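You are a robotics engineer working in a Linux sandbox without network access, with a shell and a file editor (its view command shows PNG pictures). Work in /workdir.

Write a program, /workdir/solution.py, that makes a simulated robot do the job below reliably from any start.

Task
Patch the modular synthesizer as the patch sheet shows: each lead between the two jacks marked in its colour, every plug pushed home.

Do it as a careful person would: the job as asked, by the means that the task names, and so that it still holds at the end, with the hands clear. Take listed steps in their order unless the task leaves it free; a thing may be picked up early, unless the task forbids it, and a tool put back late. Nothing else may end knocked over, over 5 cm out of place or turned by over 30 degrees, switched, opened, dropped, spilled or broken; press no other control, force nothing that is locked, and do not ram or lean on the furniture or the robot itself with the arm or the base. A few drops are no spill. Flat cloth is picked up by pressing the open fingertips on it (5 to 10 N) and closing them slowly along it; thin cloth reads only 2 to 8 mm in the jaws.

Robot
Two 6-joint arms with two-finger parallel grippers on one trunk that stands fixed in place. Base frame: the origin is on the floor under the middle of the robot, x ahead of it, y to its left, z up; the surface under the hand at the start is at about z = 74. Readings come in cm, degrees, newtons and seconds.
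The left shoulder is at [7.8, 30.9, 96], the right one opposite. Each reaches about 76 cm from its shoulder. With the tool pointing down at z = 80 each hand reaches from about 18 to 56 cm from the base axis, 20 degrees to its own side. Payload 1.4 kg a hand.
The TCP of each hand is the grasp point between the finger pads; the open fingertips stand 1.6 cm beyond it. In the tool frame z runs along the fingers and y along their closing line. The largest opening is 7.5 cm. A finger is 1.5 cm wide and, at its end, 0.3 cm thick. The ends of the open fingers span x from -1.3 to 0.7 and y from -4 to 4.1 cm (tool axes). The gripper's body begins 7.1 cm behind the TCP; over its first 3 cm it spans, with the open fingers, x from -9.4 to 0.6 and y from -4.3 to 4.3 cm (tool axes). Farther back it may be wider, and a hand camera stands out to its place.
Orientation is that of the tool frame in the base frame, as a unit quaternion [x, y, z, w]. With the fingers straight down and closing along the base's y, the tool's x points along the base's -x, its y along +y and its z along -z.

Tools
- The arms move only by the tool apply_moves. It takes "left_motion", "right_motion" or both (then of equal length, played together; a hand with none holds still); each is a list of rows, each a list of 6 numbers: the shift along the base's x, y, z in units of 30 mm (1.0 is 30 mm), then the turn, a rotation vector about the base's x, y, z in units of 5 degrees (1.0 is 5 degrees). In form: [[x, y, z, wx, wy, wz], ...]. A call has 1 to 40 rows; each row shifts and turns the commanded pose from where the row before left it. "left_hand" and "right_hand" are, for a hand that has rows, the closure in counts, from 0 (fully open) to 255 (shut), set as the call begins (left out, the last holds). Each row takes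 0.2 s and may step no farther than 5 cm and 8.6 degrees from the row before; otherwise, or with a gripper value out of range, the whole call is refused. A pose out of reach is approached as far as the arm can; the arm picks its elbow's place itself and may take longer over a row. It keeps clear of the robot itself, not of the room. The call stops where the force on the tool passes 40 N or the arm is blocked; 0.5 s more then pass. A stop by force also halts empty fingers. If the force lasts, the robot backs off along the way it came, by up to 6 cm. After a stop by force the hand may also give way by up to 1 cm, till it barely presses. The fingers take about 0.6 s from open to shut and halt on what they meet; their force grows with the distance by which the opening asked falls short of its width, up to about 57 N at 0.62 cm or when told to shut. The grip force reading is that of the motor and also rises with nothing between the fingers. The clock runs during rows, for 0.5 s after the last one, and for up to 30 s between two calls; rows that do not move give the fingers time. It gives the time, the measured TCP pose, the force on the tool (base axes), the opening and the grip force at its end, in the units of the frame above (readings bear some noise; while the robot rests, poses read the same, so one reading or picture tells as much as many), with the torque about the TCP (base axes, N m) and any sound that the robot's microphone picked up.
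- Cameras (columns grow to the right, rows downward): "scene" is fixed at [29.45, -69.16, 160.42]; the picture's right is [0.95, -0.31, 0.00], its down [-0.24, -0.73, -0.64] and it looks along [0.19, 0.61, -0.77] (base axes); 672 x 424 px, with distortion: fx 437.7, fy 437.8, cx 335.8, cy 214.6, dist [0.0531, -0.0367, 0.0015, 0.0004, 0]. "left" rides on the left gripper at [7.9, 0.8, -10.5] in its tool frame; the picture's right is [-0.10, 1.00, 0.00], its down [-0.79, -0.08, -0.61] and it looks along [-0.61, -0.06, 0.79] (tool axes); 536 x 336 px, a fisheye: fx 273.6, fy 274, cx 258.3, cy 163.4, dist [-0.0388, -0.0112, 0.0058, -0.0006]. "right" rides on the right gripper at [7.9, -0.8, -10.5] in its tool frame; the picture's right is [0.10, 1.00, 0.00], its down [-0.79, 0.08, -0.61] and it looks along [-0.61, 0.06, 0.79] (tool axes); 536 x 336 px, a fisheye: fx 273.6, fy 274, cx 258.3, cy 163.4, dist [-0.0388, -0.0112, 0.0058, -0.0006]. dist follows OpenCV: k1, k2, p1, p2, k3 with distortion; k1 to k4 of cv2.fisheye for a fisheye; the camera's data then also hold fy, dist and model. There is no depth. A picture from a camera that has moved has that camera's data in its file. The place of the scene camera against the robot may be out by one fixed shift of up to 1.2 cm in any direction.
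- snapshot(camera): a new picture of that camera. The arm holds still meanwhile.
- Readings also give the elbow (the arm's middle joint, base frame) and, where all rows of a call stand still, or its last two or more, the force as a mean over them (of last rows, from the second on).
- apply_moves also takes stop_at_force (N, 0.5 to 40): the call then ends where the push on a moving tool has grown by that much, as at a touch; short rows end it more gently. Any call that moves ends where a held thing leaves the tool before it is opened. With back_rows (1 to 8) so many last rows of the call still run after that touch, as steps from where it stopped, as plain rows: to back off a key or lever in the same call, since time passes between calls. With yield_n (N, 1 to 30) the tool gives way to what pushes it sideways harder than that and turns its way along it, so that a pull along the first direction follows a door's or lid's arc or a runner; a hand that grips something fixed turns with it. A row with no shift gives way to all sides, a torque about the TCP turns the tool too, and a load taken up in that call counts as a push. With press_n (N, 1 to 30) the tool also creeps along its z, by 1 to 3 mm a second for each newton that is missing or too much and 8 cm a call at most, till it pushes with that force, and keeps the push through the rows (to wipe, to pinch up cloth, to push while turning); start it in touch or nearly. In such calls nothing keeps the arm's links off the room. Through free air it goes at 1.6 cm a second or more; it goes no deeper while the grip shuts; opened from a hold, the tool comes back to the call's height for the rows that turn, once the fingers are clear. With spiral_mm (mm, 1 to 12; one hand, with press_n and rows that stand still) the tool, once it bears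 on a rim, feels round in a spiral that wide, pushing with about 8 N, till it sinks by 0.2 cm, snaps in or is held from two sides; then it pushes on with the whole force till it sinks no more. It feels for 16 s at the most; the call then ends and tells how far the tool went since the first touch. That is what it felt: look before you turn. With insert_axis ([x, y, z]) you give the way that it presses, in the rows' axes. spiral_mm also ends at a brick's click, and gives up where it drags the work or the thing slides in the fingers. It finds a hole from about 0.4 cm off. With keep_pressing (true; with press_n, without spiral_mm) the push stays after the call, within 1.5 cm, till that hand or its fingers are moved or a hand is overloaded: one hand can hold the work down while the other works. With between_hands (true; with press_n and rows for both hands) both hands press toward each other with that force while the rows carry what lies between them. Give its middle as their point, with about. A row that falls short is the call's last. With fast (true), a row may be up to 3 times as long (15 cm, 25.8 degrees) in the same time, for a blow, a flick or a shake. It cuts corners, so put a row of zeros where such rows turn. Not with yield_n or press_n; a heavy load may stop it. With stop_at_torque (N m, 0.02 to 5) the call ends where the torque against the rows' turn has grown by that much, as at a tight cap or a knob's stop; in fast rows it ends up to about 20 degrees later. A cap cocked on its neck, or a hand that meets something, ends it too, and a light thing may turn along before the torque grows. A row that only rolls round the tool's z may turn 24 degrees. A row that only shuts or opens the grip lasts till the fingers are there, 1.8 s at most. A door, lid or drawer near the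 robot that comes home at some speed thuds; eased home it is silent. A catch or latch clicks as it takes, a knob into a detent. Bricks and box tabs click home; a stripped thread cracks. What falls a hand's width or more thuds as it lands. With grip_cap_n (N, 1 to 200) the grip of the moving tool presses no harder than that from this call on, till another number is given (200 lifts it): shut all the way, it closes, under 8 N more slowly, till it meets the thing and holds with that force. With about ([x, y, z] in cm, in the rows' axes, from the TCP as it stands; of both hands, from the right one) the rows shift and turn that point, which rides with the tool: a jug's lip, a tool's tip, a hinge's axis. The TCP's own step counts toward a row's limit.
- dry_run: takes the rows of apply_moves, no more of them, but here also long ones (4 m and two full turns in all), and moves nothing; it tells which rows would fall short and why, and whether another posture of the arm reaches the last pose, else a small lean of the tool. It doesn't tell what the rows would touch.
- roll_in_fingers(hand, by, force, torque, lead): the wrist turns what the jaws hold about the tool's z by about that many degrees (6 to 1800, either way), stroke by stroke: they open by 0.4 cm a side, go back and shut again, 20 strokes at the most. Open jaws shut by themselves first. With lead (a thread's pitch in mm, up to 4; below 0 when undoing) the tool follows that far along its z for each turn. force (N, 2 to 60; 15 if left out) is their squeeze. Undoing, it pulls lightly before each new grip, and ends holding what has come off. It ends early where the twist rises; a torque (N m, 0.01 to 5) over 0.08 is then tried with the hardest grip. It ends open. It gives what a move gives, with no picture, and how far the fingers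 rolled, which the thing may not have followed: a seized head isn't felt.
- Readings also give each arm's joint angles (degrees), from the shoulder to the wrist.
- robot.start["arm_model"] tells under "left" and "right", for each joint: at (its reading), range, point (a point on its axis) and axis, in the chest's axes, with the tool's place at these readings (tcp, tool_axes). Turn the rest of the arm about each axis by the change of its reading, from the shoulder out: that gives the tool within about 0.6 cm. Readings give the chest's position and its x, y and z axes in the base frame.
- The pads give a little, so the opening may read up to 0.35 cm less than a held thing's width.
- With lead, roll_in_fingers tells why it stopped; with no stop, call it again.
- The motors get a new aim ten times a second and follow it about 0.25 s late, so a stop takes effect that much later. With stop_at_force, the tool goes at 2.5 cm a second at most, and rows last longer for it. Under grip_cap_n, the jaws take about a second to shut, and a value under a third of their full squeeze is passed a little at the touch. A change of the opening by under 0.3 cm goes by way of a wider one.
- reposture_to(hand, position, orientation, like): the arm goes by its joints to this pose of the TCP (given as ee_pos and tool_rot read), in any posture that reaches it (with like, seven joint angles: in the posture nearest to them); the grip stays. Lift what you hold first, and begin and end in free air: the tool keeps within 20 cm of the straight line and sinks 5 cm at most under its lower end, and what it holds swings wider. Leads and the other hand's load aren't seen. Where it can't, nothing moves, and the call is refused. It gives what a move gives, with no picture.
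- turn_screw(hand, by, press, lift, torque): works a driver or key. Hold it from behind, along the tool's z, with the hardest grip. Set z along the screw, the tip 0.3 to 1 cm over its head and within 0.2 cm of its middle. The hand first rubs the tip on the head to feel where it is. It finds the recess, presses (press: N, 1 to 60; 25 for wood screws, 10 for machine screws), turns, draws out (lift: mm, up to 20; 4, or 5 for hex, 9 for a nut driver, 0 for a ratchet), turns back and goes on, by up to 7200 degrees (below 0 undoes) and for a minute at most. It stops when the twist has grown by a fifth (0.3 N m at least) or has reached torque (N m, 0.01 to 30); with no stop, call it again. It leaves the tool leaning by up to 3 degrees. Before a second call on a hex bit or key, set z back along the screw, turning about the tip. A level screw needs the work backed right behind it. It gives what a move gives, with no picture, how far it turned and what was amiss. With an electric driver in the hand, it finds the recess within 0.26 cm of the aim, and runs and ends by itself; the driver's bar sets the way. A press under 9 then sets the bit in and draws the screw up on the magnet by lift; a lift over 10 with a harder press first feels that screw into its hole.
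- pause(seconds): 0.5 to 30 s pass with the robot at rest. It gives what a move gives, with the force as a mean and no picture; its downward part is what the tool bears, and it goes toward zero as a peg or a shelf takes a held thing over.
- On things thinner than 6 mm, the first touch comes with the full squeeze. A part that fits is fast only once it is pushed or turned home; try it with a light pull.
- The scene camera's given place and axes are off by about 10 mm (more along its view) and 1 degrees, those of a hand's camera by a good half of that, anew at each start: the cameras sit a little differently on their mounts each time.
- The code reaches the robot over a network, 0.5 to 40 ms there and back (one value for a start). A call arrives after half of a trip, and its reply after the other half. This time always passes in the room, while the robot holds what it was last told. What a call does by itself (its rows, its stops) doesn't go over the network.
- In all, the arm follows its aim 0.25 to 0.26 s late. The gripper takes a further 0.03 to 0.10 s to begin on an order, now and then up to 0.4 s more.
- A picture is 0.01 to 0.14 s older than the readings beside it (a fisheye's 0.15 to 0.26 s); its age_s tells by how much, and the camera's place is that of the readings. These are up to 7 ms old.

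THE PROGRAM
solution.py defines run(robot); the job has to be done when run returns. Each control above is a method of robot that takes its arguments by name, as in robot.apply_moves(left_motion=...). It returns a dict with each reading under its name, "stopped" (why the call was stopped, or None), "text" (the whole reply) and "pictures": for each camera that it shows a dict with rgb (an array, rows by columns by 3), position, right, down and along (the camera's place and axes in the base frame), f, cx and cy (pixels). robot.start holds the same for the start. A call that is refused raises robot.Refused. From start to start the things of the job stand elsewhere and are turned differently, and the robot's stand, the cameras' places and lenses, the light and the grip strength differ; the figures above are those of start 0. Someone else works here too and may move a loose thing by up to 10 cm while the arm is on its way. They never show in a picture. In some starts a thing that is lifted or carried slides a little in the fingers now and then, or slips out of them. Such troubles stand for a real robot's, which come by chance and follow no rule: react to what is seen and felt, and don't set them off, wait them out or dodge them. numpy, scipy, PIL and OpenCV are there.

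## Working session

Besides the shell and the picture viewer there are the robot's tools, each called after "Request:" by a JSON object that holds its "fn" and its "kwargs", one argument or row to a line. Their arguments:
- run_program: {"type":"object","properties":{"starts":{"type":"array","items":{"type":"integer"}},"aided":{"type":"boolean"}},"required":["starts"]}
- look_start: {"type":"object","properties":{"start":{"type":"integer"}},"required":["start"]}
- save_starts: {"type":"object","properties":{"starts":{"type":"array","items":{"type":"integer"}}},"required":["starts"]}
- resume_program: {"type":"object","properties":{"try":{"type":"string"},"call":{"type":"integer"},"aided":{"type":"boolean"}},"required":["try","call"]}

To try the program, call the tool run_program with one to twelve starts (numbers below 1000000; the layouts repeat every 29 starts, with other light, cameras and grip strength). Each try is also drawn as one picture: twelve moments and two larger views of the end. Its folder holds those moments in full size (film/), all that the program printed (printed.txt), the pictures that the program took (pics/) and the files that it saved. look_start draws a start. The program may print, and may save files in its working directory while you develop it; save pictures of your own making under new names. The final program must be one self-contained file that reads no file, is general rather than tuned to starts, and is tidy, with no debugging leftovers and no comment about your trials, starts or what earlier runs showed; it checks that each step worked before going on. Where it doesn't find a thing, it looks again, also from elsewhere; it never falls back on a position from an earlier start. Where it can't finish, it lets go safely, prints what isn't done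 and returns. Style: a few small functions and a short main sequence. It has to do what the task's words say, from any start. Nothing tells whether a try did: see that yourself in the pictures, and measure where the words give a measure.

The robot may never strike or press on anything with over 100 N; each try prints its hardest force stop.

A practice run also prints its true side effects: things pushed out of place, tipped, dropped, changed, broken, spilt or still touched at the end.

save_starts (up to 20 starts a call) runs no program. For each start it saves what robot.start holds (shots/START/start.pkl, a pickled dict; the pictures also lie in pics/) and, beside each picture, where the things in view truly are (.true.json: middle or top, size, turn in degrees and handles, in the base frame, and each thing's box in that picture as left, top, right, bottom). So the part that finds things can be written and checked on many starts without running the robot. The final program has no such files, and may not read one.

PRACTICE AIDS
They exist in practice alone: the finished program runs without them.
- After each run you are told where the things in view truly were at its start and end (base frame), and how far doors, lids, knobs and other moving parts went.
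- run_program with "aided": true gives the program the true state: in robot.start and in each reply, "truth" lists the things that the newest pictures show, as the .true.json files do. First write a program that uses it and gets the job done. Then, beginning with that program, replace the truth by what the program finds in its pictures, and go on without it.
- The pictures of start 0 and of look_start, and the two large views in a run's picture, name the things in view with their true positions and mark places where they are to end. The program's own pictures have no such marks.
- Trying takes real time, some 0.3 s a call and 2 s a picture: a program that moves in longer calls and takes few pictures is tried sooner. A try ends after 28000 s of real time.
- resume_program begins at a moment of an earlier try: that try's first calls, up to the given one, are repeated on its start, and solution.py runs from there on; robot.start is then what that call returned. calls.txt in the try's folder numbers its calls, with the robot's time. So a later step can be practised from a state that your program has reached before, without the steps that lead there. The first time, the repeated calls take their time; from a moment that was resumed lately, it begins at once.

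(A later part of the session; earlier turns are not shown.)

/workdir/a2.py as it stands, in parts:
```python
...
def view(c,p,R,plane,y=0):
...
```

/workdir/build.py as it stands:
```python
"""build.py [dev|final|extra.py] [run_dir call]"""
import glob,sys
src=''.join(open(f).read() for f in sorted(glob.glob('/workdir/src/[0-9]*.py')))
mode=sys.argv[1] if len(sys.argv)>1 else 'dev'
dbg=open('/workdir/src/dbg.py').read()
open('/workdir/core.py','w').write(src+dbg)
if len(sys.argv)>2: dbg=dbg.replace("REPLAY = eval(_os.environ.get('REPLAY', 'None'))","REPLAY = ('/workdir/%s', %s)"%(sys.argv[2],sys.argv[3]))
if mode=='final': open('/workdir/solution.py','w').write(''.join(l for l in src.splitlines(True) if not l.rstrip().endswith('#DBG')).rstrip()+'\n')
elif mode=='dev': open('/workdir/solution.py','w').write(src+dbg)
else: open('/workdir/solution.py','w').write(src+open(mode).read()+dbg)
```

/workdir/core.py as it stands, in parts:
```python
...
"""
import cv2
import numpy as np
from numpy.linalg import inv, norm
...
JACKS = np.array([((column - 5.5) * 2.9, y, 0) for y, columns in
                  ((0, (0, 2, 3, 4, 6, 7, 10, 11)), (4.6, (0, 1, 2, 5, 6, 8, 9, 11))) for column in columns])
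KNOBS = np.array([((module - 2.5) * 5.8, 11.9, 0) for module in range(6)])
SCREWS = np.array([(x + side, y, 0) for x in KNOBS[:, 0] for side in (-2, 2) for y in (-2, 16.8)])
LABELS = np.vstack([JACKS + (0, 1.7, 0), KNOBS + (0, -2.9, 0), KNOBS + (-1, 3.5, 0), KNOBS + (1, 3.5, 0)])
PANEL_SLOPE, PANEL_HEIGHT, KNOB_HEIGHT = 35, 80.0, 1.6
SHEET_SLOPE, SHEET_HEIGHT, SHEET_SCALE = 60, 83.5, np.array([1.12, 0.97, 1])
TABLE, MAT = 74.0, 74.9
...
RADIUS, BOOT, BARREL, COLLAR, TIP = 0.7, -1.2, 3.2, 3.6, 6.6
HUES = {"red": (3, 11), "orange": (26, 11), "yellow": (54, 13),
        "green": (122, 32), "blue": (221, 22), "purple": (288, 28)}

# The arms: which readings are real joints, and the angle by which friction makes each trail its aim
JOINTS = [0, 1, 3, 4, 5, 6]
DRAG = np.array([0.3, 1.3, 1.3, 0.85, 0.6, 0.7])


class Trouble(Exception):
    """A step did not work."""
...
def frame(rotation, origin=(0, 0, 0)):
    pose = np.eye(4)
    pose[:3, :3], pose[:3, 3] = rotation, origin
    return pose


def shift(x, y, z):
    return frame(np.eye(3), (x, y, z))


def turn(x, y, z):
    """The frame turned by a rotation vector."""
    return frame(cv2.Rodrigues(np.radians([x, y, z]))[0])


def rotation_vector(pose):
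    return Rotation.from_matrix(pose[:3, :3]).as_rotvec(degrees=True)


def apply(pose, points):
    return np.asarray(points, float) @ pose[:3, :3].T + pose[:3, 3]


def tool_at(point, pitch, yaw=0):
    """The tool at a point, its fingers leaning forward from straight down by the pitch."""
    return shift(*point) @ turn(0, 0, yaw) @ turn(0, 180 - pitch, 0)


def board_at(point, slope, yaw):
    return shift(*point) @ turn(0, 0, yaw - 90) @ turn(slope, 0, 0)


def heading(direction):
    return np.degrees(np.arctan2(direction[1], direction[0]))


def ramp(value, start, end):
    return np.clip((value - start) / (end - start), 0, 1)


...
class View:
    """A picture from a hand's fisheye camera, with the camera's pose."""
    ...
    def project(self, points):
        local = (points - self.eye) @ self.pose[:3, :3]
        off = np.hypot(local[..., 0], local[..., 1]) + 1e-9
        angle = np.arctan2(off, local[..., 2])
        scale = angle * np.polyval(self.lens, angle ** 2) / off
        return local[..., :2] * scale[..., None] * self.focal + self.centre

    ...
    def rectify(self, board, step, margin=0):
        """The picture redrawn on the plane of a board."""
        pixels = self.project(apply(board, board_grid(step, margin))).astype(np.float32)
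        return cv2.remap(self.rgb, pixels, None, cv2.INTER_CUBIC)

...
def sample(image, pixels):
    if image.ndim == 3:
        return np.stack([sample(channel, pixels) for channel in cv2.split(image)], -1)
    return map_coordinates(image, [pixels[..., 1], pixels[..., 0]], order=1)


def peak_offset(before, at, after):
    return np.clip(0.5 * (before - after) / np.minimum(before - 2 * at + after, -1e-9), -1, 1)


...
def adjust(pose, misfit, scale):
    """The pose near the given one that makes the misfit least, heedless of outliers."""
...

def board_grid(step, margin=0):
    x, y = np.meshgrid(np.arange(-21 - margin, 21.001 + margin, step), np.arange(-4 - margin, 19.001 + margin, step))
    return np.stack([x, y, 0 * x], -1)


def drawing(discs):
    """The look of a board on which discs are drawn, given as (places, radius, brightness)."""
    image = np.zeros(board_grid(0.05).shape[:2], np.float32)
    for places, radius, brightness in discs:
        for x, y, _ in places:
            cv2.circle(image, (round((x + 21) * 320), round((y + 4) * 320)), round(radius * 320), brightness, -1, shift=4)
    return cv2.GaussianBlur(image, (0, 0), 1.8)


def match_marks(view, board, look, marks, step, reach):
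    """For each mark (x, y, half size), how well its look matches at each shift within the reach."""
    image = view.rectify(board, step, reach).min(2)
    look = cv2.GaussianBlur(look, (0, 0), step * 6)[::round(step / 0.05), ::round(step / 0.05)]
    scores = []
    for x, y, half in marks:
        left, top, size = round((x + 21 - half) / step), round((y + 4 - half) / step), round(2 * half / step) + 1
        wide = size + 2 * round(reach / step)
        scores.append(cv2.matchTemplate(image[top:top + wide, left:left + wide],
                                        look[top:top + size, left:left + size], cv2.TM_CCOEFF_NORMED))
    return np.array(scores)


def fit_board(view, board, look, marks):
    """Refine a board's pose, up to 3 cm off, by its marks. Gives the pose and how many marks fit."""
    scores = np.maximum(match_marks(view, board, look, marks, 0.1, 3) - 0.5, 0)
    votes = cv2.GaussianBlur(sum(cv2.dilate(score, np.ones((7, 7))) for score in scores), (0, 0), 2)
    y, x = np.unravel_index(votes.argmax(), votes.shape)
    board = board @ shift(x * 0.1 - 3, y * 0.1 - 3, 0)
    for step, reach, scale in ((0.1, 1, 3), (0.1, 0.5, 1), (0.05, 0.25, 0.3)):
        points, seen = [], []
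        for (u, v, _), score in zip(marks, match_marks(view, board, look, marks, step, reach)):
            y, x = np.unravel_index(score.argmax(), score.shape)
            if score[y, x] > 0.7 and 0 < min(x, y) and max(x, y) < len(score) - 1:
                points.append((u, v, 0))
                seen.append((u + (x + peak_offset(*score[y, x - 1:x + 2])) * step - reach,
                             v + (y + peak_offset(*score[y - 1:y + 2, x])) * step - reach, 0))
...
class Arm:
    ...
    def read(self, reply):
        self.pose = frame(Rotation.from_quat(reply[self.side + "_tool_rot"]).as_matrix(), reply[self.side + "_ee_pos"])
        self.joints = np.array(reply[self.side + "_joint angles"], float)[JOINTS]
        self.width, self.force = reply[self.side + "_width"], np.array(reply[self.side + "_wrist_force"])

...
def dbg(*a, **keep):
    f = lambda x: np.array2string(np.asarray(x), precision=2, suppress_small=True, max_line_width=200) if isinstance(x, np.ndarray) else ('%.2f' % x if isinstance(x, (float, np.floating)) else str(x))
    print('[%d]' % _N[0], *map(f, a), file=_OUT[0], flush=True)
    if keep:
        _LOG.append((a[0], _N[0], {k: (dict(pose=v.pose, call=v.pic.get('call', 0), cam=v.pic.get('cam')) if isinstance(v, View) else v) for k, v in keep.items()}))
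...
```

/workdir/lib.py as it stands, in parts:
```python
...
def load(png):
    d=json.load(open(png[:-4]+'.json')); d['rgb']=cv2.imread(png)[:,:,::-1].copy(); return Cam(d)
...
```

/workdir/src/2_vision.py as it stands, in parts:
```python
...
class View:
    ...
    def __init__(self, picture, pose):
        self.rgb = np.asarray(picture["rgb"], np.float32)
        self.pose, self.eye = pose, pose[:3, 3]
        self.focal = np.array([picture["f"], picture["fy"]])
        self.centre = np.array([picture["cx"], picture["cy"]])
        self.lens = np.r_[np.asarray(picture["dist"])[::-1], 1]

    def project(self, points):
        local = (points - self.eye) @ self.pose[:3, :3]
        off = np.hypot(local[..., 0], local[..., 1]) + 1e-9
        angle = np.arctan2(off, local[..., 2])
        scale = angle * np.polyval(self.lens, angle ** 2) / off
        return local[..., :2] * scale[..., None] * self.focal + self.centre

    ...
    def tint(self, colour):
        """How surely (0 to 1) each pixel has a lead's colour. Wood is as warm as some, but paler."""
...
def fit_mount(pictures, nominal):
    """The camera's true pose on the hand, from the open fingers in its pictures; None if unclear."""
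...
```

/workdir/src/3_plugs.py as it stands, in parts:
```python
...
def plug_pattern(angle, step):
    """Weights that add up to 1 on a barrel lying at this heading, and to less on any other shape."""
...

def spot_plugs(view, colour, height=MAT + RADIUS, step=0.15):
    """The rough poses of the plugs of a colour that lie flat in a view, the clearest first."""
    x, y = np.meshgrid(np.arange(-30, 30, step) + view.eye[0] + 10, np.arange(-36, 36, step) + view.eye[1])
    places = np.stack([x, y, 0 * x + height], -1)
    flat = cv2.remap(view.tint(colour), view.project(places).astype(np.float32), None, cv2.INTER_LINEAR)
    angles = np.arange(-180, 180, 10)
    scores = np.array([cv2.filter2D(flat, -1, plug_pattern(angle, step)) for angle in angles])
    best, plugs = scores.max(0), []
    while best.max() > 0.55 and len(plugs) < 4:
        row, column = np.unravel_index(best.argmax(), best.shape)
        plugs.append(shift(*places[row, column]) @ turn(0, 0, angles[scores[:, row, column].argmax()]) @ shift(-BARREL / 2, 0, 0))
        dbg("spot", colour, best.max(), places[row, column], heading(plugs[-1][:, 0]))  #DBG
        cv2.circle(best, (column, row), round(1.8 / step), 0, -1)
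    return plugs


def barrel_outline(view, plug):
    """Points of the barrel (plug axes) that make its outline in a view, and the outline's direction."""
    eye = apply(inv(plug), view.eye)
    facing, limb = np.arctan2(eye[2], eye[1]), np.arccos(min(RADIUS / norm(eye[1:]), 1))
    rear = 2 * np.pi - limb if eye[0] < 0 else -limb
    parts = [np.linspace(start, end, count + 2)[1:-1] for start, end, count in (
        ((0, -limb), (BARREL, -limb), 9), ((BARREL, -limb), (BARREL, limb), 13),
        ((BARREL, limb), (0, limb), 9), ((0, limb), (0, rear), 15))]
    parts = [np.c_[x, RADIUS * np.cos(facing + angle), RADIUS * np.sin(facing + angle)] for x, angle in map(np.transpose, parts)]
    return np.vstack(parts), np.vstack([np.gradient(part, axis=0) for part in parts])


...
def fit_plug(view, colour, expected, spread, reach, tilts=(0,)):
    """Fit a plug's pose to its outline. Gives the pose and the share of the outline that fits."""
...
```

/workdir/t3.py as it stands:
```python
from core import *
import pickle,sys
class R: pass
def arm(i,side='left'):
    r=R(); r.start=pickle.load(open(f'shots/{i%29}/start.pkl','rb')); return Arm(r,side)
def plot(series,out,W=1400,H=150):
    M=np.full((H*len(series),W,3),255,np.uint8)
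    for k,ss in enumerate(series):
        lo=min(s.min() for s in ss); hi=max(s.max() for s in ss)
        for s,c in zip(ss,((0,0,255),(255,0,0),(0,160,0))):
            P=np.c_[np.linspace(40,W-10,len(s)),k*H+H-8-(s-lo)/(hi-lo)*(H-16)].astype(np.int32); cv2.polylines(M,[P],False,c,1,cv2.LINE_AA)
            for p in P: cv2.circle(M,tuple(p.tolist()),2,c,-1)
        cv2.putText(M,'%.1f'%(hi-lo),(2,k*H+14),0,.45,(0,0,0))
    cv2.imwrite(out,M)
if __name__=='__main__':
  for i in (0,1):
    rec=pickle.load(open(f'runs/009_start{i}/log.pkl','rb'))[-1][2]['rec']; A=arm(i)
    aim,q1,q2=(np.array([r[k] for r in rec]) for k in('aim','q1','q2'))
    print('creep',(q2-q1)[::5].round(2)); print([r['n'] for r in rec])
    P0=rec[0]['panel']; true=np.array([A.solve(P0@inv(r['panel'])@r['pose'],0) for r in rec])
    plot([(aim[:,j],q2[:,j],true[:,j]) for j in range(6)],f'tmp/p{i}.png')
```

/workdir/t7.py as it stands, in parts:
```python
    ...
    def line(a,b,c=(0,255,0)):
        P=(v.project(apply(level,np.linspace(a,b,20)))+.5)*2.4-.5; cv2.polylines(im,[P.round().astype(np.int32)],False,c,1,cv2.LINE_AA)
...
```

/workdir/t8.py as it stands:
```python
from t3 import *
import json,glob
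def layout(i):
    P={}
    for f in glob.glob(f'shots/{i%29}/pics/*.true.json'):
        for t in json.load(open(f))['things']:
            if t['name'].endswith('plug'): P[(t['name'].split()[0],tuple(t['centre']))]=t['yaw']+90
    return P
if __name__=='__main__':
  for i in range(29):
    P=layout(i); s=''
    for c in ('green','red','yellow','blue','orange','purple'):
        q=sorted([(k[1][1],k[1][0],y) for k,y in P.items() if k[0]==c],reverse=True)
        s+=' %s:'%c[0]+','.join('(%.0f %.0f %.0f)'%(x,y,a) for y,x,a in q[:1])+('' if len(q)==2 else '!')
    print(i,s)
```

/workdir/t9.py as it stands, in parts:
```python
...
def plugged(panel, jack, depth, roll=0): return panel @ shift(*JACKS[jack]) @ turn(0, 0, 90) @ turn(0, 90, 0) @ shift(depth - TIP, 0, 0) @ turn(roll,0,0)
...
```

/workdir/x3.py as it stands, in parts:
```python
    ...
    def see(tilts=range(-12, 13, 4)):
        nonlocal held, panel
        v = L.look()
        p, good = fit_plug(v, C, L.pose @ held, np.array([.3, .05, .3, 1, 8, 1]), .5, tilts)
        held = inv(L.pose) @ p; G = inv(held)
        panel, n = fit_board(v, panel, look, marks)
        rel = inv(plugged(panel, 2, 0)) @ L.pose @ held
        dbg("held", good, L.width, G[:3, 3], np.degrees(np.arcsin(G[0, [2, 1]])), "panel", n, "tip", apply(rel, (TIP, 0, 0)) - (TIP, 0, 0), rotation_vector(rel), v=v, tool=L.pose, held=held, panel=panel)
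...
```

```bash
cd /workdir
python3 - <<'EOF'
import re
p='/workdir/src/1_geometry.py'; s=open(p).read()
s=s.replace("LABELS = np.vstack([JACKS + (0, 1.7, 0), KNOBS + (0, -2.9, 0), KNOBS + (-1, 3.5, 0), KNOBS + (1, 3.5, 0)])\n","")
s=s.replace("PANEL_SLOPE, PANEL_HEIGHT, KNOB_HEIGHT = 35, 80.0, 1.6","PANEL_SLOPE, PANEL_HEIGHT, CASE_HALF_WIDTH = 35, 80.0, 18.8")
s=s.replace('''# The arms: which readings are real joints, and the angle by which friction makes each trail its aim
JOINTS = [0, 1, 3, 4, 5, 6]
DRAG = np.array([0.3, 1.3, 1.3, 0.85, 0.6, 0.7])
''','''# The arms: which readings are real joints, by how much friction makes each trail its aim, and N m per radian
JOINTS = [0, 1, 3, 4, 5, 6]
DRAG = np.array([0.3, 1.3, 1.3, 0.85, 0.6, 0.7])
STIFFNESS = np.array([80, 80, 80, 15, 12, 10])
''')
open(p,'w').write(s)

p='/workdir/src/2_vision.py'; s=open(p).read()
a=s.index('def board_grid'); 
s=s[:a]+'''def board_grid(step, margin=0):
    x, y = np.meshgrid(np.arange(-21 - margin, 21.001 + margin, step), np.arange(-4 - margin, 19.001 + margin, step))
    return np.stack([x, y, 0 * x], -1)


class Board:
    """A flat face known by its marks: groups of (places, half the size of a mark, its discs' radius and brightness)."""

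    def __init__(self, slope, height, *groups):
        self.slope, self.height = slope, height
        image = np.zeros(board_grid(0.05).shape[:2], np.float32)
        for places, _, discs in groups:
            for (x, y, _), (radius, brightness) in product(places, discs):
                cv2.circle(image, (round((x + 21) * 320), round((y + 4) * 320)), round(radius * 320), brightness, -1, shift=4)
        self.looks = {step: cv2.GaussianBlur(image, (0, 0), np.hypot(1.8, 6 * step))[::round(step * 20), ::round(step * 20)]
                      for step in (0.05, 0.1)}
        self.marks = np.vstack([np.c_[places[:, :2].round(1), np.full(len(places), half)] for places, half, _ in groups])

    @staticmethod
    def patch(image, mark, step, margin=0):
        x, y, half = mark
        left, top, size = round((x + 21 - half) / step), round((y + 4 - half) / step), round(2 * (half + margin) / step) + 1
        return image[top:top + size, left:left + size]

    def match(self, view, pose, step, reach):
        """For each mark, how well its look matches at each shift within the reach."""
        image = view.rectify(pose, step, reach).min(2)
        return [cv2.matchTemplate(self.patch(image, mark, step, reach), self.patch(self.looks[step], mark, step),
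                                  cv2.TM_CCOEFF_NORMED) for mark in self.marks]

    def fit(self, view, expected, reach):
        """Refine a pose that is off by up to the reach. Gives the pose and how many marks fit."""
        votes = sum(cv2.dilate(np.maximum(score - 0.5, 0), np.ones((7, 7))) for score in self.match(view, expected, 0.1, reach))
        y, x = np.unravel_index(cv2.GaussianBlur(votes, (0, 0), 2).argmax(), votes.shape)
        board = expected @ shift(x * 0.1 - reach, y * 0.1 - reach, 0)
        for step, reach, scale in ((0.1, 0.8, 3), (0.1, 0.5, 1), (0.05, 0.25, 0.3)):
            points, seen = [], []
            for (u, v, _), score in zip(self.marks, self.match(view, board, step, reach)):
                y, x = np.unravel_index(score.argmax(), score.shape)
                if score[y, x] > 0.7 and 0 < min(x, y) and max(x, y) < len(score) - 1:
                    points.append((u, v, 0))
                    seen.append((u + (x + peak_offset(*score[y, x - 1:x + 2])) * step - reach,
                                 v + (y + peak_offset(*score[y - 1:y + 2, x])) * step - reach, 0))
            if len(points) < 8:
                return board, 0
            pixels = view.project(apply(board, seen))
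            board, misfit = adjust(board, lambda pose: np.r_[
                (view.project(apply(pose, points)) - pixels).ravel(), scale * rotation_vector(inv(expected) @ pose) / 6], scale)
        return board, int((norm(misfit[:-3].reshape(-1, 2), axis=1) < 0.7).sum())

    def search(self, view):
        """Find the board anywhere on the table by its jacks. Gives the pose and how many marks fit."""
        spots = np.zeros(view.rgb.shape[:2], np.float32)
        for size in (9, 11, 13, 17, 21, 27):
            padded = np.pad(view.rgb.min(2), size // 2, mode="edge")
            pattern = cv2.resize(self.patch(self.looks[0.05], self.marks[0], 0.05), (size, size), interpolation=cv2.INTER_AREA)
            spots = np.maximum(spots, cv2.matchTemplate(padded, pattern, cv2.TM_CCOEFF_NORMED))
        spots = cv2.GaussianBlur(cv2.dilate(ramp(spots, 0.55, 0.8), np.ones((5, 5))), (0, 0), 2)
        places = np.mgrid[20:95:0.8, -50:60:0.8, self.height:self.height + 1].reshape(3, -1).T
        guesses = []
        for yaw in range(-32, 33, 4):
            offsets = apply(board_at((0, 0, 0), self.slope, yaw), self.marks[:len(JACKS)] * (1, 1, 0))
            score = sample(spots, view.project(places[:, None] + offsets)).sum(1)
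            guesses.append((score.max(), board_at(places[score.argmax()], self.slope, yaw)))
        guesses.sort(key=lambda guess: -guess[0])
        return max((self.fit(view, pose, 3) for _, pose in guesses[:4]), key=lambda fit: fit[1])


PANEL = Board(PANEL_SLOPE, PANEL_HEIGHT, (JACKS, 1.1, [(0.85, 1), (0.4, -0.2)]), (SCREWS, 0.5, [(0.22, 1)]))
SHEET = Board(SHEET_SLOPE, SHEET_HEIGHT, (JACKS * SHEET_SCALE, 1.2, [(0.7, -1)]), (KNOBS * SHEET_SCALE, 1.9, [(1.3, -1)]))


def read_sheet(view):
    """The two jacks that the sheet marks in each colour; None unless every jack on it is plain to see."""
    sheet, count = SHEET.search(view)
    ring = np.array([(np.cos(angle), np.sin(angle), 0) for angle in np.arange(0, 6.2, np.pi / 6)])
    marked = {}
    for jack, place in enumerate(JACKS * SHEET_SCALE):
        paper = np.percentile(sample(view.rgb, view.project(apply(sheet, place + 1.4 * ring))), 75, axis=0)
        ink = sample(view.rgb, view.project(apply(sheet, place + 0.35 * ring))).mean(0) / (paper + 1)
        hue, saturation, value = cv2.cvtColor(np.float32([[ink]]), cv2.COLOR_RGB2HSV)[0, 0]
        dbg("sheet", count, jack, hue, saturation, value, paper)  #DBG
        if count < 12 or paper.max() < 80 or ink.min() > 0.85:
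            return None
        if saturation * value > 0.2:
            marked.setdefault(min(HUES, key=lambda colour: abs((hue - HUES[colour][0] + 180) % 360 - 180)), []).append(jack)
    return marked if marked and all(len(jacks) == 2 for jacks in marked.values()) else None
'''
open(p,'w').write(s)
p='/workdir/src/1_geometry.py'; s=open(p).read()
s=s.replace('import cv2\n','from itertools import product\n\nimport cv2\n'); open(p,'w').write(s)
EOF
python3 build.py dev; cat > t11.py <<'EOF'
from t3 import *
import core,json,glob
from PIL import Image
def pic(f):
    j=json.load(open(f[:-4]+'.json')); j['rgb']=np.array(Image.open(f).convert('RGB')); 
    return View(j,frame(Rotation.from_matrix(np.transpose([j[k] for k in('right','down','along')])).as_matrix(),j['position']))
if __name__=='__main__':
  out=[]; core.dbg=lambda *a,**k: out.append(a)
  for s in (0,1,2,3,10,13):
    f=sorted(glob.glob('runs/007_start%d/pics/0*_left.png'%s)); out.clear()
    p,n=PANEL.search(pic(f[1])); print(s,n,p[:3,3].round(1),read_sheet(pic(f[2])), out[0][1])
    print('   ',' '.join('%d:%.0f/%.2f/%.2f'%(o[2],o[3],o[4]*o[5],o[5]) for o in out))
EOF
time python3 t11.py
```

```text
0 34 [42.3  0.1 80.7] None 0
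    0:221/0.01/1.01
1 34 [42.6 23.2 81.7] None 19
    0:26/0.06/0.57 1:24/0.06/0.58 2:52/0.55/0.98 3:25/0.05/0.58 4:51/0.59/0.98 5:277/0.36/0.72 6:275/0.35/0.72 7:10/0.02/0.52 8:5/0.58/0.86 9:223/0.45/0.80 10:5/0.56/0.87 11:120/0.27/0.68 12:122/0.27/0.67 13:24/0.12/0.22 14:24/0.66/0.94 15:24/0.64/0.93
2 36 [30.7 15.  79.6] None 19
    0:31/0.12/0.63 1:30/0.12/0.65 2:59/0.38/0.99 3:29/0.12/0.64 4:56/0.48/0.99 5:292/0.36/0.78 6:290/0.36/0.76 7:22/0.11/0.57 8:8/0.60/0.95 9:223/0.43/0.89 10:8/0.57/0.96 11:111/0.37/0.80 12:113/0.37/0.78 13:240/0.11/0.42 14:28/0.61/0.98 15:27/0.61/0.97
3 37 [34.8 23.8 79.2] {'yellow': [2, 4], 'purple': [5, 6], 'red': [8, 10], 'blue': [9, 13], 'green': [11, 12], 'orange': [14, 15]} 20
    0:10/0.03/0.47 1:9/0.03/0.46 2:52/0.65/0.98 3:5/0.02/0.47 4:51/0.64/0.99 5:275/0.38/0.75 6:273/0.42/0.75 7:272/0.01/0.43 8:4/0.55/0.80 9:223/0.47/0.77 10:4/0.57/0.82 11:128/0.31/0.65 12:128/0.30/0.65 13:225/0.47/0.81 14:25/0.66/0.96 15:25/0.52/0.74
10 31 [48.4 -7.2 80.3] None 15
    0:23/0.11/0.64 1:35/0.21/0.53 2:30/0.10/0.20 3:23/0.10/0.63 4:53/0.48/0.99 5:294/0.29/0.75 6:290/0.29/0.74 7:22/0.09/0.60 8:6/0.62/0.91 9:48/0.12/0.28 10:48/0.05/0.95
13 37 [36.3 25.6 79.8] {'yellow': [2, 4], 'purple': [5, 6], 'red': [8, 10], 'blue': [9, 13], 'green': [11, 12], 'orange': [14, 15]} 20
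    0:25/0.07/0.54 1:25/0.07/0.52 2:52/0.58/0.98 3:24/0.07/0.52 4:52/0.59/0.99 5:282/0.36/0.75 6:278/0.38/0.75 7:3/0.03/0.46 8:6/0.60/0.85 9:223/0.46/0.78 10:6/0.62/0.87 11:121/0.32/0.67 12:121/0.30/0.67 13:225/0.43/0.81 14:25/0.61/0.96 15:25/0.67/0.96
real	0m24.474s
user	0m17.987s
sys	0m2.731s
```

```bash
cd /workdir; python3 - <<'EOF'
p='/workdir/src/2_vision.py'; s=open(p).read()
a=s.index('def read_sheet')
s=s[:a]+'''def read_sheet(view):
    """The two jacks that the sheet marks in each colour; None unless every jack on it is plain to see."""
    sheet, count = SHEET.search(view)
    ring = np.array([(np.cos(angle), np.sin(angle), 0) for angle in np.arange(0, 6.2, np.pi / 6)])
    around, inside = (sample(view.rgb, view.project(apply(sheet, (JACKS * SHEET_SCALE)[:, None] + radius * ring))) for radius in (1.4, 0.35))
    paper = np.percentile(around, 75, axis=(0, 1)) + 1
    hue, saturation, value = cv2.cvtColor(np.float32([inside.mean(1) / paper]), cv2.COLOR_RGB2HSV)[0].T
    dbg("sheet", count, sheet[:3, 3], paper, hue.round(), saturation * value, np.median(around / paper, axis=(1, 2)))  #DBG
    if count < 12 or np.median(around / paper, axis=(1, 2)).min() < 0.6:
        return None
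    marked = {}
    for jack in np.flatnonzero(saturation * value > 0.2):
        marked.setdefault(min(HUES, key=lambda colour: abs((hue[jack] - HUES[colour][0] + 180) % 360 - 180)), []).append(jack)
    return marked if marked and all(len(jacks) == 2 for jacks in marked.values()) else None
'''
open(p,'w').write(s)

p='/workdir/src/3_plugs.py'; s=open(p).read()
a=s.index('def spot_plugs'); b=s.index('def barrel_outline')
s=s[:a]+'''def spot_plugs(view, colour, panel, step=0.15):
    """The rough poses of the plugs of a colour that lie flat in a view, off the synthesizer, the clearest first."""
    x, y = np.meshgrid(np.arange(-30, 22, step) + panel[0, 3], np.arange(-32, 32, step) + view.eye[1])
    places = np.stack([x, y, 0 * x + MAT + RADIUS], -1)
    flat = cv2.remap(view.tint(colour), view.project(places).astype(np.float32), None, cv2.INTER_LINEAR)
    eye, ends = apply(inv(panel), view.eye), apply(inv(panel), places)
    crossing = eye + (ends - eye) * (eye[2] / (eye[2] - ends[..., 2:]))
    flat[(np.abs(crossing[..., 0]) < CASE_HALF_WIDTH) & (crossing[..., 1] > -3)] = 0
    angles = np.arange(-180, 180, 10)
    scores = np.array([cv2.filter2D(flat, -1, plug_pattern(angle, step)) for angle in angles])
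    best, plugs = scores.max(0), []
    while best.max() > 0.65 and len(plugs) < 2:
        row, column = np.unravel_index(best.argmax(), best.shape)
        plugs.append(shift(*places[row, column]) @ turn(0, 0, angles[scores[:, row, column].argmax()]) @ shift(-BARREL / 2, 0, 0))
        dbg("spot", colour, best.max(), places[row, column], heading(plugs[-1][:, 0]))  #DBG
        cv2.line(best, *(np.int32((apply(plugs[-1], (x, 0, 0)) - places[0, 0])[:2] / step).tolist() for x in (-1.5, 4.5)), 0, round(2.4 / step))
    return plugs


'''+s[b:]
open(p,'w').write(s)
EOF
cat > src/4_arm.py <<'EOF'


# ---------------------------------------------------------------- the arms

class Arm:
    """One arm, steered by its joints so that their friction can be allowed for.

    The tool truly is at its reading, moved by an error that the sight of the panel tells.
    """

    def __init__(self, robot, side):
        self.robot, self.side, start = robot, side, robot.start
        model, chest = start["arm_model"][side], frame(np.transpose(start["chest axes"]), start["chest position"])
        self.zero, self.limits, points, axes = (np.array(model[key], float)[JOINTS] for key in ("at", "range", "point", "axis"))
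        self.points, self.axes = apply(chest, points), axes / norm(axes, axis=1, keepdims=True) @ chest[:3, :3].T
        self.home = chest @ frame(Rotation.from_matrix(np.transpose(model["tool_axes"])).as_matrix(), model["tcp"])
        self.outward, self.error = 1 if side == "left" else -1, np.eye(4)
        self.read(start)
        self.aim, self.lags = self.joints, np.array([-DRAG, DRAG])
        self.pictures = [start["pictures"][side]]
        axes = Rotation.from_matrix(np.transpose([self.pictures[0][key] for key in ("right", "down", "along")]))
        self.mount = inv(self.reading) @ frame(axes.as_matrix(), self.pictures[0]["position"])

    @property
    def pose(self):
        return self.reading @ self.error

    def read(self, reply):
        self.reading = frame(Rotation.from_quat(reply[self.side + "_tool_rot"]).as_matrix(), reply[self.side + "_ee_pos"])
        self.joints = np.array(reply[self.side + "_joint angles"], float)[JOINTS]
        self.width, self.force = reply[self.side + "_width"], np.array(reply[self.side + "_wrist_force"])

    def chain(self, joints):
        """The tool's pose as it would be read, and the joints' axes and a point on each, at these angles."""
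        link, axes, points = np.eye(4), [], []
        for axis, point, angle in zip(self.axes, self.points, np.radians(joints - self.zero)):
            axes.append(link[:3, :3] @ axis)
            points.append(apply(link, point))
            rotation = cv2.Rodrigues(axis * angle)[0]
            link = link @ frame(rotation, point - rotation @ point)
        return link @ self.home, np.array(axes), np.array(points)

    def solve(self, pose, margin=1.5):
        """The joint angles that reach a pose, or None."""
        pose = pose @ inv(self.error)
        joints = np.array([heading(pose[:3, 3] - self.points[0]) - heading(self.home[:3, 3] - self.points[0]) + self.zero[0], 30, 70, 40, 90, 0])
        for _ in range(30):
            tool, axes, points = self.chain(joints)
            miss = np.r_[pose[:3, 3] - tool[:3, 3], 20 * np.radians(rotation_vector(pose @ inv(tool)))]
            if norm(miss) < 0.003:
                return joints
            jacobian = np.c_[np.cross(axes, tool[:3, 3] - points), 20 * axes].T
            step = np.degrees(np.linalg.solve(jacobian.T @ jacobian + np.eye(6), jacobian.T @ miss))
            joints = np.clip(joints + step * min(1, 25 / np.abs(step).max()), self.limits[:, 0] + margin, self.limits[:, 1] - margin)
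        return None

    def reaches(self, *poses):
        return all(self.solve(pose, margin=5) is not None for pose in poses)

    def rows(self, start, end, pace):
        """Rows that turn the joints evenly from one aim to another, by at most the pace (cm) each."""
        count = 1
        while True:
            poses = [self.chain(joints)[0] for joints in np.linspace(start, end, count + 1)]
            rows = np.array([np.r_[(after - before)[:3, 3] / 3, rotation_vector(after @ inv(before)) / 5]
                             for before, after in zip(poses, poses[1:])])
            excess = max(norm(rows[:, :3], axis=1).max(), norm(rows[:, 3:], axis=1).max()) * 3 / pace
            if excess <= 1:
                return rows.tolist()
            count = int(np.ceil(count * excess))

    def send(self, rows, aim, opening=None):
        """Play rows that end at an aim, and let the arm come to rest. Gives the text of the reply."""
        hand = {} if opening is None else {self.side + "_hand": int(np.clip(round(255 - opening * 34.2), 0, 255))}
        rows = rows + [[0] * 6] * 2
        for first in range(0, len(rows), 40):
            reply = self.robot.apply_moves(**{self.side + "_motion": rows[first:first + 40]}, **hand)
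            self.read(reply)
            if reply["stopped"] or "out of reach" in reply["text"]:
                self.aim = self.joints
                raise Trouble(f"the {self.side} arm was held up")
        self.aim = aim
        return reply["text"]

    def move(self, *poses, pace=3.5, opening=None):
        """Go through the poses, aiming each joint beyond its goal by as much as it will trail."""
        rows, aim, joints = [], self.aim, self.joints
        for pose in poses:
            goal = self.solve(pose)
            if goal is None:
                raise Trouble(f"the {self.side} arm cannot reach {pose[:3, 3].round()}")
            way = np.sign(goal - joints) * (np.abs(goal - joints) > 0.03)
            lag = np.where(way == 0, aim - joints, np.where(way > 0, self.lags[1], self.lags[0]))
            target = np.clip(goal + lag, self.limits[:, 0] + 0.5, self.limits[:, 1] - 0.5)
            if len(poses) == 1:
                rows, aim = self.rows(aim, target - goal + joints, 4.5), target - goal + joints
            rows += self.rows(aim, target, pace)
            before = joints  #DBG
            aim, joints = target, goal
        self.send(rows, aim, opening)
        dbg("  move", self.side, len(rows), self.pose[:3, 3], "err", (self.pose - poses[-1])[:3, 3], rotation_vector(self.pose @ inv(poses[-1])), "dq", goal - before, "qerr", self.joints - goal, "F", self.force, "w", self.width, step=(self.side, pace, goal - before, aim - self.joints, self.joints - goal))  #DBG

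    def press(self, joints, point, force):
        """Aim as far beyond these joint angles as makes a force at a point. Gives the text of the reply."""
        _, axes, points = self.chain(joints)
        aim = joints + np.degrees(np.cross(axes, (point - points) / 100) @ force / STIFFNESS)
        aim = np.clip(aim, self.limits[:, 0] + 0.5, self.limits[:, 1] - 0.5)
        return self.send(self.rows(self.aim, aim, 1.5), aim)

    def relax(self):
        self.send(self.rows(self.aim, self.joints, 3), self.joints)

    def grip(self, opening):
        self.send([[0] * 6] * 2, self.aim, opening)

    def look(self):
        picture = self.robot.snapshot(camera=self.side)["pictures"][self.side]
        if self.width > 7.2:
            self.pictures.append(picture)
        return View(picture, self.pose @ self.mount)
EOF
cat > src/5_bench.py <<'EOF'


# ---------------------------------------------------------------- the bench

def hand_points(opening):
    """Points on the hull of the hand and its camera (tool axes)."""
    corners = [(0.7, 1.6), (-0.4, 1.6), (-1.8, 0), (-4, -2.2), (-6, -3.7), (-9.4, -4.5), (-9.4, -18), (0.7, -18), (0.7, -7), (0.7, 1.6)]
    x, z = np.vstack([np.linspace(start, end, 8) for start, end in zip(corners, corners[1:])]).T
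    y = np.where(z < -3.6, 4.4, opening / 2 + np.interp(z, [-4, -2, 0, 1.6], [1.97, 1.1, 0.52, 0.3]))
    camera = list(product((7, 10), (-2, 2), (-12.5, -10)))
    return np.vstack([np.c_[x, side * y, z] for side in (-1, -0.5, 0, 0.5, 1)] + [camera])


class Bench:
    """The two arms and the synthesizer between them. Only one arm is over the table's middle at a time."""

    def __init__(self, robot):
        self.left, self.right = self.arms = Arm(robot, "left"), Arm(robot, "right")
        self.busy, self.panel, self.level = None, None, None
        self.plugged = {}

    def park(self, arm):
        arm.move(tool_at((25, 50 * arm.outward, 102), 5, 25 * arm.outward), pace=4.5)

    def take(self, arm):
        if self.busy not in (None, arm):
            self.park(self.busy)
        self.busy = arm
        return arm

    def set_panel(self, seen, tcp):
        """Fix where the panel stands, from how it looks from a hand whose place is read better than its tilt."""
        level = seen @ inv(board_at((0, 0, 0), PANEL_SLOPE, 0))
        turned = turn(0, 0, heading(level[:, 0]))
        x, y, _ = tcp - apply(turned @ inv(level), tcp)
        self.level = shift(x, y, 0) @ turned
        self.panel = self.level @ board_at((0, 0, PANEL_HEIGHT), PANEL_SLOPE, 0)

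    def correct(self, arm, view, seen):
        """Correct an arm's pose and its view by where the panel was seen, if that is credible."""
        correction = self.panel @ inv(seen)
        error = inv(arm.reading) @ correction @ arm.pose
        dbg("  error", arm.side, error[:3, 3], rotation_vector(error))  #DBG
        if norm(error[:3, 3]) < 3 and norm(rotation_vector(error)) < 11:
            arm.error, view.pose, view.located = error, correction @ view.pose, True

    def look(self, arm):
        view = arm.look()
        seen, count = PANEL.fit(view, self.panel, 1.5)
        dbg("  marks", count)  #DBG
        if count >= 10:
            self.correct(arm, view, seen)
        return view

    def above(self, ahead, aside, height, pitch):
        """A pose of the tool, given from the middle of the panel's lower row."""
        return tool_at(apply(self.level, (ahead, aside, height)), pitch)

    def socket(self, jack, depth, roll=0):
        """The pose of a plug whose tip is so deep in a jack."""
        return self.panel @ shift(*JACKS[jack]) @ turn(0, 0, 90) @ turn(0, 90, 0) @ turn(roll, 0, 0) @ shift(depth - TIP, 0, 0)

    def clearance(self, tool, opening):
        """How far the hand is from the synthesizer's case and from what stands on its panel."""
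        points = apply(tool, hand_points(opening))
        (x, y, z), ahead = apply(inv(self.panel), points).T, apply(inv(self.level), points)[:, 0]
        case = np.max([np.abs(x) - CASE_HALF_WIDTH, z - 0.3, -3 - ahead, ahead - 18], axis=0)
        plugs = np.max([np.abs(x) - 17, np.abs(z - 2.5) - 2.5, np.abs(y - 6) - 7], axis=0)
        return min(case.min(), plugs.min())


def survey(bench, arm):
    """Find the panel and the camera's true place on the hand."""
    y = 10 if bench.panel is None else bench.panel[1, 3]
    bench.take(arm)
    for x, aside, height, pitch in ((28, 6, 103, 10), (24, 18, 104, 12), (34, 0, 102, 14), (20, 10, 100, 5), (30, 28, 100, 15)):
        pose = tool_at((x, arm.outward * max(arm.outward * y + aside, -5), height), pitch)
        arm.move(pose, opening=7.5)
        picture = arm.look()
        mount = fit_mount(arm.pictures, arm.mount)
        if mount is None:
            continue
        view = View(arm.pictures[-1], arm.pose @ mount)
        seen, count = PANEL.search(view)
        dbg("survey", arm.side, count, seen[:3, 3])  #DBG
        if count >= 24:
            if bench.panel is None:
                bench.set_panel(seen, arm.pose[:3, 3])
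            bench.correct(arm, view, seen)
        if view.located:
            arm.mount = mount
            return
    raise Trouble(f"the {arm.side} hand does not find the panel")


def read_patch(bench):
    """Read the sheet that stands behind the synthesizer."""
    arm = bench.take(bench.left)
    for ahead, aside, pitch in ((7, 3, 46), (10, 12, 52), (10, -6, 52), (4, 20, 42), (12, 3, 40)):
        pose = bench.above(ahead, aside, 108, pitch)
        if arm.reaches(pose):
            arm.move(pose)
            patch = read_sheet(arm.look())
            if patch:
                return patch
    raise Trouble("the patch sheet cannot be read")
EOF
cat > src/6_job.py <<'EOF'


# ---------------------------------------------------------------- the job

def grasp_pose(pitch, along=-0.1, below=0.85):
    """The tool on a plug, with the fingertips so far below its axis."""
    return tool_at((along, 0, 1.6 * np.cos(np.radians(pitch)) + 0.7 * np.sin(np.radians(pitch)) - below), pitch)


PICK_PITCH, PICK_OPENING, LOOSE = 48, 3.2, 2.4
PUSH_GRASP = grasp_pose(66, 0.1, 0.7)


def approach(roll):
    """The poses by which the hand comes down on a lying plug (plug axes)."""
    grasp = grasp_pose(PICK_PITCH, below=0.85 - abs(roll) / 60)
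    return [turn(roll, 0, 0) @ pose for pose in (tool_at((-6, 0, 10), 30), tool_at((-2, 0, 5.5), 40), shift(0, 0, 1.8) @ grasp, grasp)]


def find_plugs(bench, colour, count, side):
    """Look for so many loose plugs of a colour, first on the side (1 left, -1 right) where they should be."""
    best = []
    for ahead, aside in ((-6, 30 * side), (-10, 22 * side), (-6, 42 * side), (-12, 0), (-6, -30 * side)):
        pose = bench.above(ahead, aside, 100, 10)
        arm = next((arm for arm in (bench.busy, *bench.arms) if arm.outward * pose[1, 3] > -8 and arm.reaches(pose)), None)
        if arm is None:
            continue
        bench.take(arm).move(pose, opening=7.5)
        view = bench.look(arm)
        best = max(best, spot_plugs(view, colour, bench.panel)[:count], key=len)
        dbg("lookout", colour, arm.side, len(best), v=view)  #DBG
        if len(best) == count:
            break
    if not best:
        raise Trouble(f"no loose {colour} plug is to be seen")
    return best


def plan(bench, plug, jacks):
    """The arm, jack, and rolls about the plug's axis at the pick and at the jack, that suit a plug best."""
    options = []
    for arm in bench.arms:
        picks = (roll for roll in (0, 10, -10, 20, -20)
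                 if min(bench.clearance(plug @ pose, PICK_OPENING) for pose in approach(roll)) > 0.5
                 and arm.reaches(*(plug @ pose for pose in approach(roll)[::3])))
        pick_roll = next(picks, None)
        if pick_roll is None:
            continue
        for rank, jack in enumerate(sorted(jacks, key=lambda jack: norm(bench.socket(jack, 0)[:3, 3] - plug[:3, 3]))):
            rolls = (roll for roll in np.arange(0, 61, 5) * -arm.outward
                     if arm.reaches(*(bench.socket(jack, depth, roll) @ grasp for depth, grasp in (
                         (1, grasp_pose(PICK_PITCH - 2)), (-10, grasp_pose(PICK_PITCH - 2)), (3, PUSH_GRASP)))))
            roll = next(rolls, None)
            if roll is not None:
                options.append((abs(roll) + 2 * abs(pick_roll) + 60 * rank + 4 * (arm is not bench.busy), arm, jack, pick_roll, roll))
    dbg("plan", [(cost, arm.side, jack, a, b) for cost, arm, jack, a, b in options])  #DBG
    if not options:
        raise Trouble("the plug lies where it cannot be taken")
    return min(options, key=lambda option: option[0])[1:]


def pick(bench, arm, colour, plug, roll):
    """Come down on a plug by sight and grasp it. Gives its pose in the hand."""
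    poses = approach(roll)
    arm.move(shift(0, 0, 9) @ plug @ poses[0], plug @ poses[0], opening=PICK_OPENING)
    for pose, spread in zip(poses[1:], (1.5, 0.8, 0.5)):
        view = bench.look(arm)
        plug, share = fit_plug(view, colour, plug, np.array([spread, spread, spread, 1, 2, 5 * spread]), spread + 0.3)
        dbg("plug", share, plug[:3, 3], rotation_vector(plug), v=view, plug=plug, tool=arm.pose)  #DBG
        if share < 0.55:
            raise Trouble(f"the {colour} plug is not where it was")
        arm.move(plug @ pose, pace=2)
    arm.grip(0)
    if not 1.0 < arm.width < 1.6:
        raise Trouble(f"the fingers missed the {colour} plug")
    return inv(poses[-1]) @ turn(roll, 0, 0)


def watch_plug(bench, arm, colour, held):
    """See anew how the hand stands to the panel and how the plug sits in it."""
    view = bench.look(arm)
    plug, share = fit_plug(view, colour, arm.pose @ held, np.array([0.3, 0.05, 0.3, 1, 8, 1]), 0.5, range(-12, 13, 4))
    grasp = inv(plug) @ arm.pose  #DBG
    dbg("held", share, view.located, arm.width, grasp[:3, 3], np.degrees(np.arcsin(grasp[0, [2, 1]])), v=view, tool=arm.pose, held=held, plug=plug)  #DBG
    if share < 0.45 or not view.located:
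        raise Trouble(f"the {colour} plug or the panel is not clearly seen")
    return inv(arm.pose) @ plug


def insert(bench, arm, colour, jack, roll, held):
    """Carry the plug over and guide its tip into the jack. Gives its pose there."""
    lifted = shift(0, 0, 5) @ arm.pose
    arm.move(lifted, pace=2)
    arm.move(shift(-5, 0, 95 - lifted[2, 3]) @ lifted @ turn(0, 10, 0), bench.socket(jack, -10, roll) @ inv(held), pace=2.5)
    probes = iter([(0, 0), (0, 0), (0, 0.2), (0, -0.2), (0.2, 0), (-0.2, 0), (0, 0.4), (0, -0.4)])
    probe, depth = next(probes), -10
    for _ in range(36):
        held = watch_plug(bench, arm, colour, held)
        tip = apply(inv(bench.socket(jack, 0, roll)) @ arm.pose @ held, (TIP, 0, 0)) - (TIP, 0, 0)
        dbg("tip", depth, tip, probe)  #DBG
        if depth > 0 and tip[0] > 0.7:
            return arm.pose @ held
        if depth > 0:
            probe, depth = next(probes, None), -0.7
            if probe is None:
                break
        elif tip[0] > -1.2 and norm(tip[1:] - probe) < 0.2:
            depth = 1.4
        else:
            depth = min(0.4 * tip[0], -0.6) if tip[0] < -2.8 else -0.6
        arm.move(bench.socket(jack, depth, roll) @ shift(0, *probe) @ inv(held), pace=1)
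    raise Trouble(f"the {colour} plug does not find its jack")


def push_home(bench, arm, colour, jack, roll, plug):
    """Take the plug more from behind, so that the hand clears the knobs, and push until it snaps in."""
    arm.relax()
    arm.grip(LOOSE)
    arm.move(plug @ PUSH_GRASP, pace=1.5)
    bench.look(arm)  #DBG
    arm.grip(0)
    if not 1.0 < arm.width < 1.6:
        raise Trouble(f"the {colour} plug did not stay in its jack")
    joints, snapped = arm.joints, False
    for force in (18, 26, 32, 38, 44):
        snapped = "snap" in arm.press(joints, apply(bench.panel, JACKS[jack]), -force * bench.panel[:3, 2])
        dbg("push", force, snapped, (inv(bench.socket(jack, 0, roll)) @ arm.pose @ inv(PUSH_GRASP))[:3, 3], rotation_vector(inv(bench.socket(jack, 0, roll)) @ arm.pose @ inv(PUSH_GRASP)), arm.force, arm.aim - arm.joints)  #DBG
        if snapped:
            break
    arm.relax()
    arm.grip(LOOSE)
    away = arm.pose @ inv(PUSH_GRASP)
    arm.move(away @ shift(-2, 0, 2) @ PUSH_GRASP, away @ shift(-13, 0, 4) @ PUSH_GRASP, pace=2.5)
    if not snapped:
        raise Trouble(f"the {colour} plug did not snap in")


def patch_lead(bench, colour, jacks, side):
    for _ in range(5):
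        empty = [jack for jack in jacks if jack not in bench.plugged]
        if not empty:
            return
        try:
            plugs = find_plugs(bench, colour, len(empty), side)
            plug = min(plugs, key=lambda plug: abs(apply(inv(bench.level), plug[:3, 3])[1]))
            arm, jack, pick_roll, roll = plan(bench, plug, empty)
            held = pick(bench, bench.take(arm), colour, plug, pick_roll)
            push_home(bench, arm, colour, jack, roll, insert(bench, arm, colour, jack, roll, held))
            bench.plugged[jack] = colour
            dbg("HOME", colour, jack)  #DBG
        except Trouble as trouble:
            print(trouble)
            dbg("TROUBLE", trouble)  #DBG
            arm = bench.busy
            arm.grip(LOOSE)
            arm.move(shift(-4, 0, max(98 - arm.pose[2, 3], 0)) @ arm.pose)


def run(robot):
    bench = Bench(robot)
    bench.park(bench.left)
    survey(bench, bench.right)
    survey(bench, bench.left)
    patch = read_patch(bench)
    dbg("patch", patch, bench.panel[:3, 3], heading(bench.level[:, 0]))  #DBG
    places = {}
    for side in (-1, 1):
        pose = bench.above(-6, 30 * side, 100, 10)
        arm = bench.take(next(arm for arm in (bench.busy, *bench.arms) if arm.outward * pose[1, 3] > -8 and arm.reaches(pose)))
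        arm.move(pose)
        view = bench.look(arm)
        for colour in patch:
            for plug in spot_plugs(view, colour, bench.panel):
                places[colour] = apply(inv(bench.level), plug[:3, 3])[1]
    dbg("places", places)  #DBG
    for colour in sorted(patch, key=lambda colour: (JACKS[patch[colour], 1].min(), abs(places.get(colour, 99)))):
        patch_lead(bench, colour, patch[colour], 1 if places.get(colour, 1) > 0 else -1)
    bench.park(bench.busy)
    print(len(bench.plugged), "plugs are home")
EOF
python3 - <<'EOF'
p='/workdir/src/2_vision.py'; s=open(p).read()
s=s.replace("        self.pose, self.eye = pose, pose[:3, 3]\n","        self.pose, self.located = pose, False\n")
s=s.replace("    def project(self, points):","    @property\n    def eye(self):\n        return self.pose[:3, 3]\n\n    def project(self, points):")
open(p,'w').write(s)
EOF
python3 build.py dev; python3 - <<'EOF'
import sys; sys.path.insert(0,'/workdir')
import os; os.chdir('/workdir')
from t8 import *
import time
r=R(); r.start=pickle.load(open('shots/0/start.pkl','rb')); b=Bench(r); b.busy=b.left
b.level=shift(41.6,.75,0)@turn(0,0,-1.5); b.panel=b.level@board_at((0,0,80),35,0)
for p,js in ((shift(48.4,23.5,75.6),[2,4]),(shift(42.5,24.3,75.6)@turn(0,0,26),[4]),(shift(46.6,-23.3,75.6),[9,13]),(shift(41.5,-24.3,75.6)@turn(0,0,-26),[9]),(shift(47.3,-40,75.6),[5,6])):
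    t=time.time(); print([round(b.clearance(p@q,3.2),2) for q in approach(0)]); plan(b,p,js); print(time.time()-t)
EOF
```

```text
[np.float64(2.5), np.float64(1.16), np.float64(-0.38), np.float64(-0.41)]
[0] plan [(np.int64(40), 'left', 2, -20, np.int64(0)), (np.int64(110), 'left', 4, -20, np.int64(-10))]
0.12572741508483887
[np.float64(1.77), np.float64(0.14), np.float64(-0.0), np.float64(-0.55)]
[0] plan [(np.int64(50), 'left', 4, -20, np.int64(-10))]
0.09649276733398438
[np.float64(3.03), np.float64(1.96), np.float64(0.67), np.float64(0.64)]
[0] plan [(np.int64(19), 'right', 13, 0, np.int64(15)), (np.int64(104), 'right', 9, 0, np.int64(40))]
0.27341318130493164
[np.float64(2.97), np.float64(1.45), np.float64(0.93), np.float64(0.6)]
[0] plan [(np.int64(44), 'right', 9, 0, np.int64(40))]
0.29447078704833984
[np.float64(17.39), np.float64(17.33), np.float64(17.31), np.float64(17.31)]
[0] plan [(np.int64(4), 'right', 6, 0, np.int64(0)), (np.int64(69), 'right', 5, 0, np.int64(5))]
0.25333619117736816
```

```bash
cd /workdir; python3 - <<'EOF'
p='/workdir/src/6_job.py'; s=open(p).read()
s=s.replace("for roll in (0, 10, -10, 20, -20)","for roll in sorted(range(-20, 21, 5), key=abs)").replace("approach(roll)) > 0.5","approach(roll)) > 0.3")
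s=s.replace("np.arange(0, 61, 5) * -arm.outward","range(0, -61 * arm.outward, -5 * arm.outward)")
open(p,'w').write(s)
p='/workdir/src/5_bench.py'; s=open(p).read()
s=s.replace("y = np.where(z < -3.6, 4.4, opening / 2 + np.interp(z, [-4, -2, 0, 1.6], [1.97, 1.1, 0.52, 0.3]))","y = np.where(z < -4.4, 4.3, opening / 2 + np.interp(z, [-4, -2, 0, 1.6], [1.97, 1.1, 0.52, 0.3]))")
open(p,'w').write(s)
EOF
python3 build.py dev
```

```text
(no output)
```

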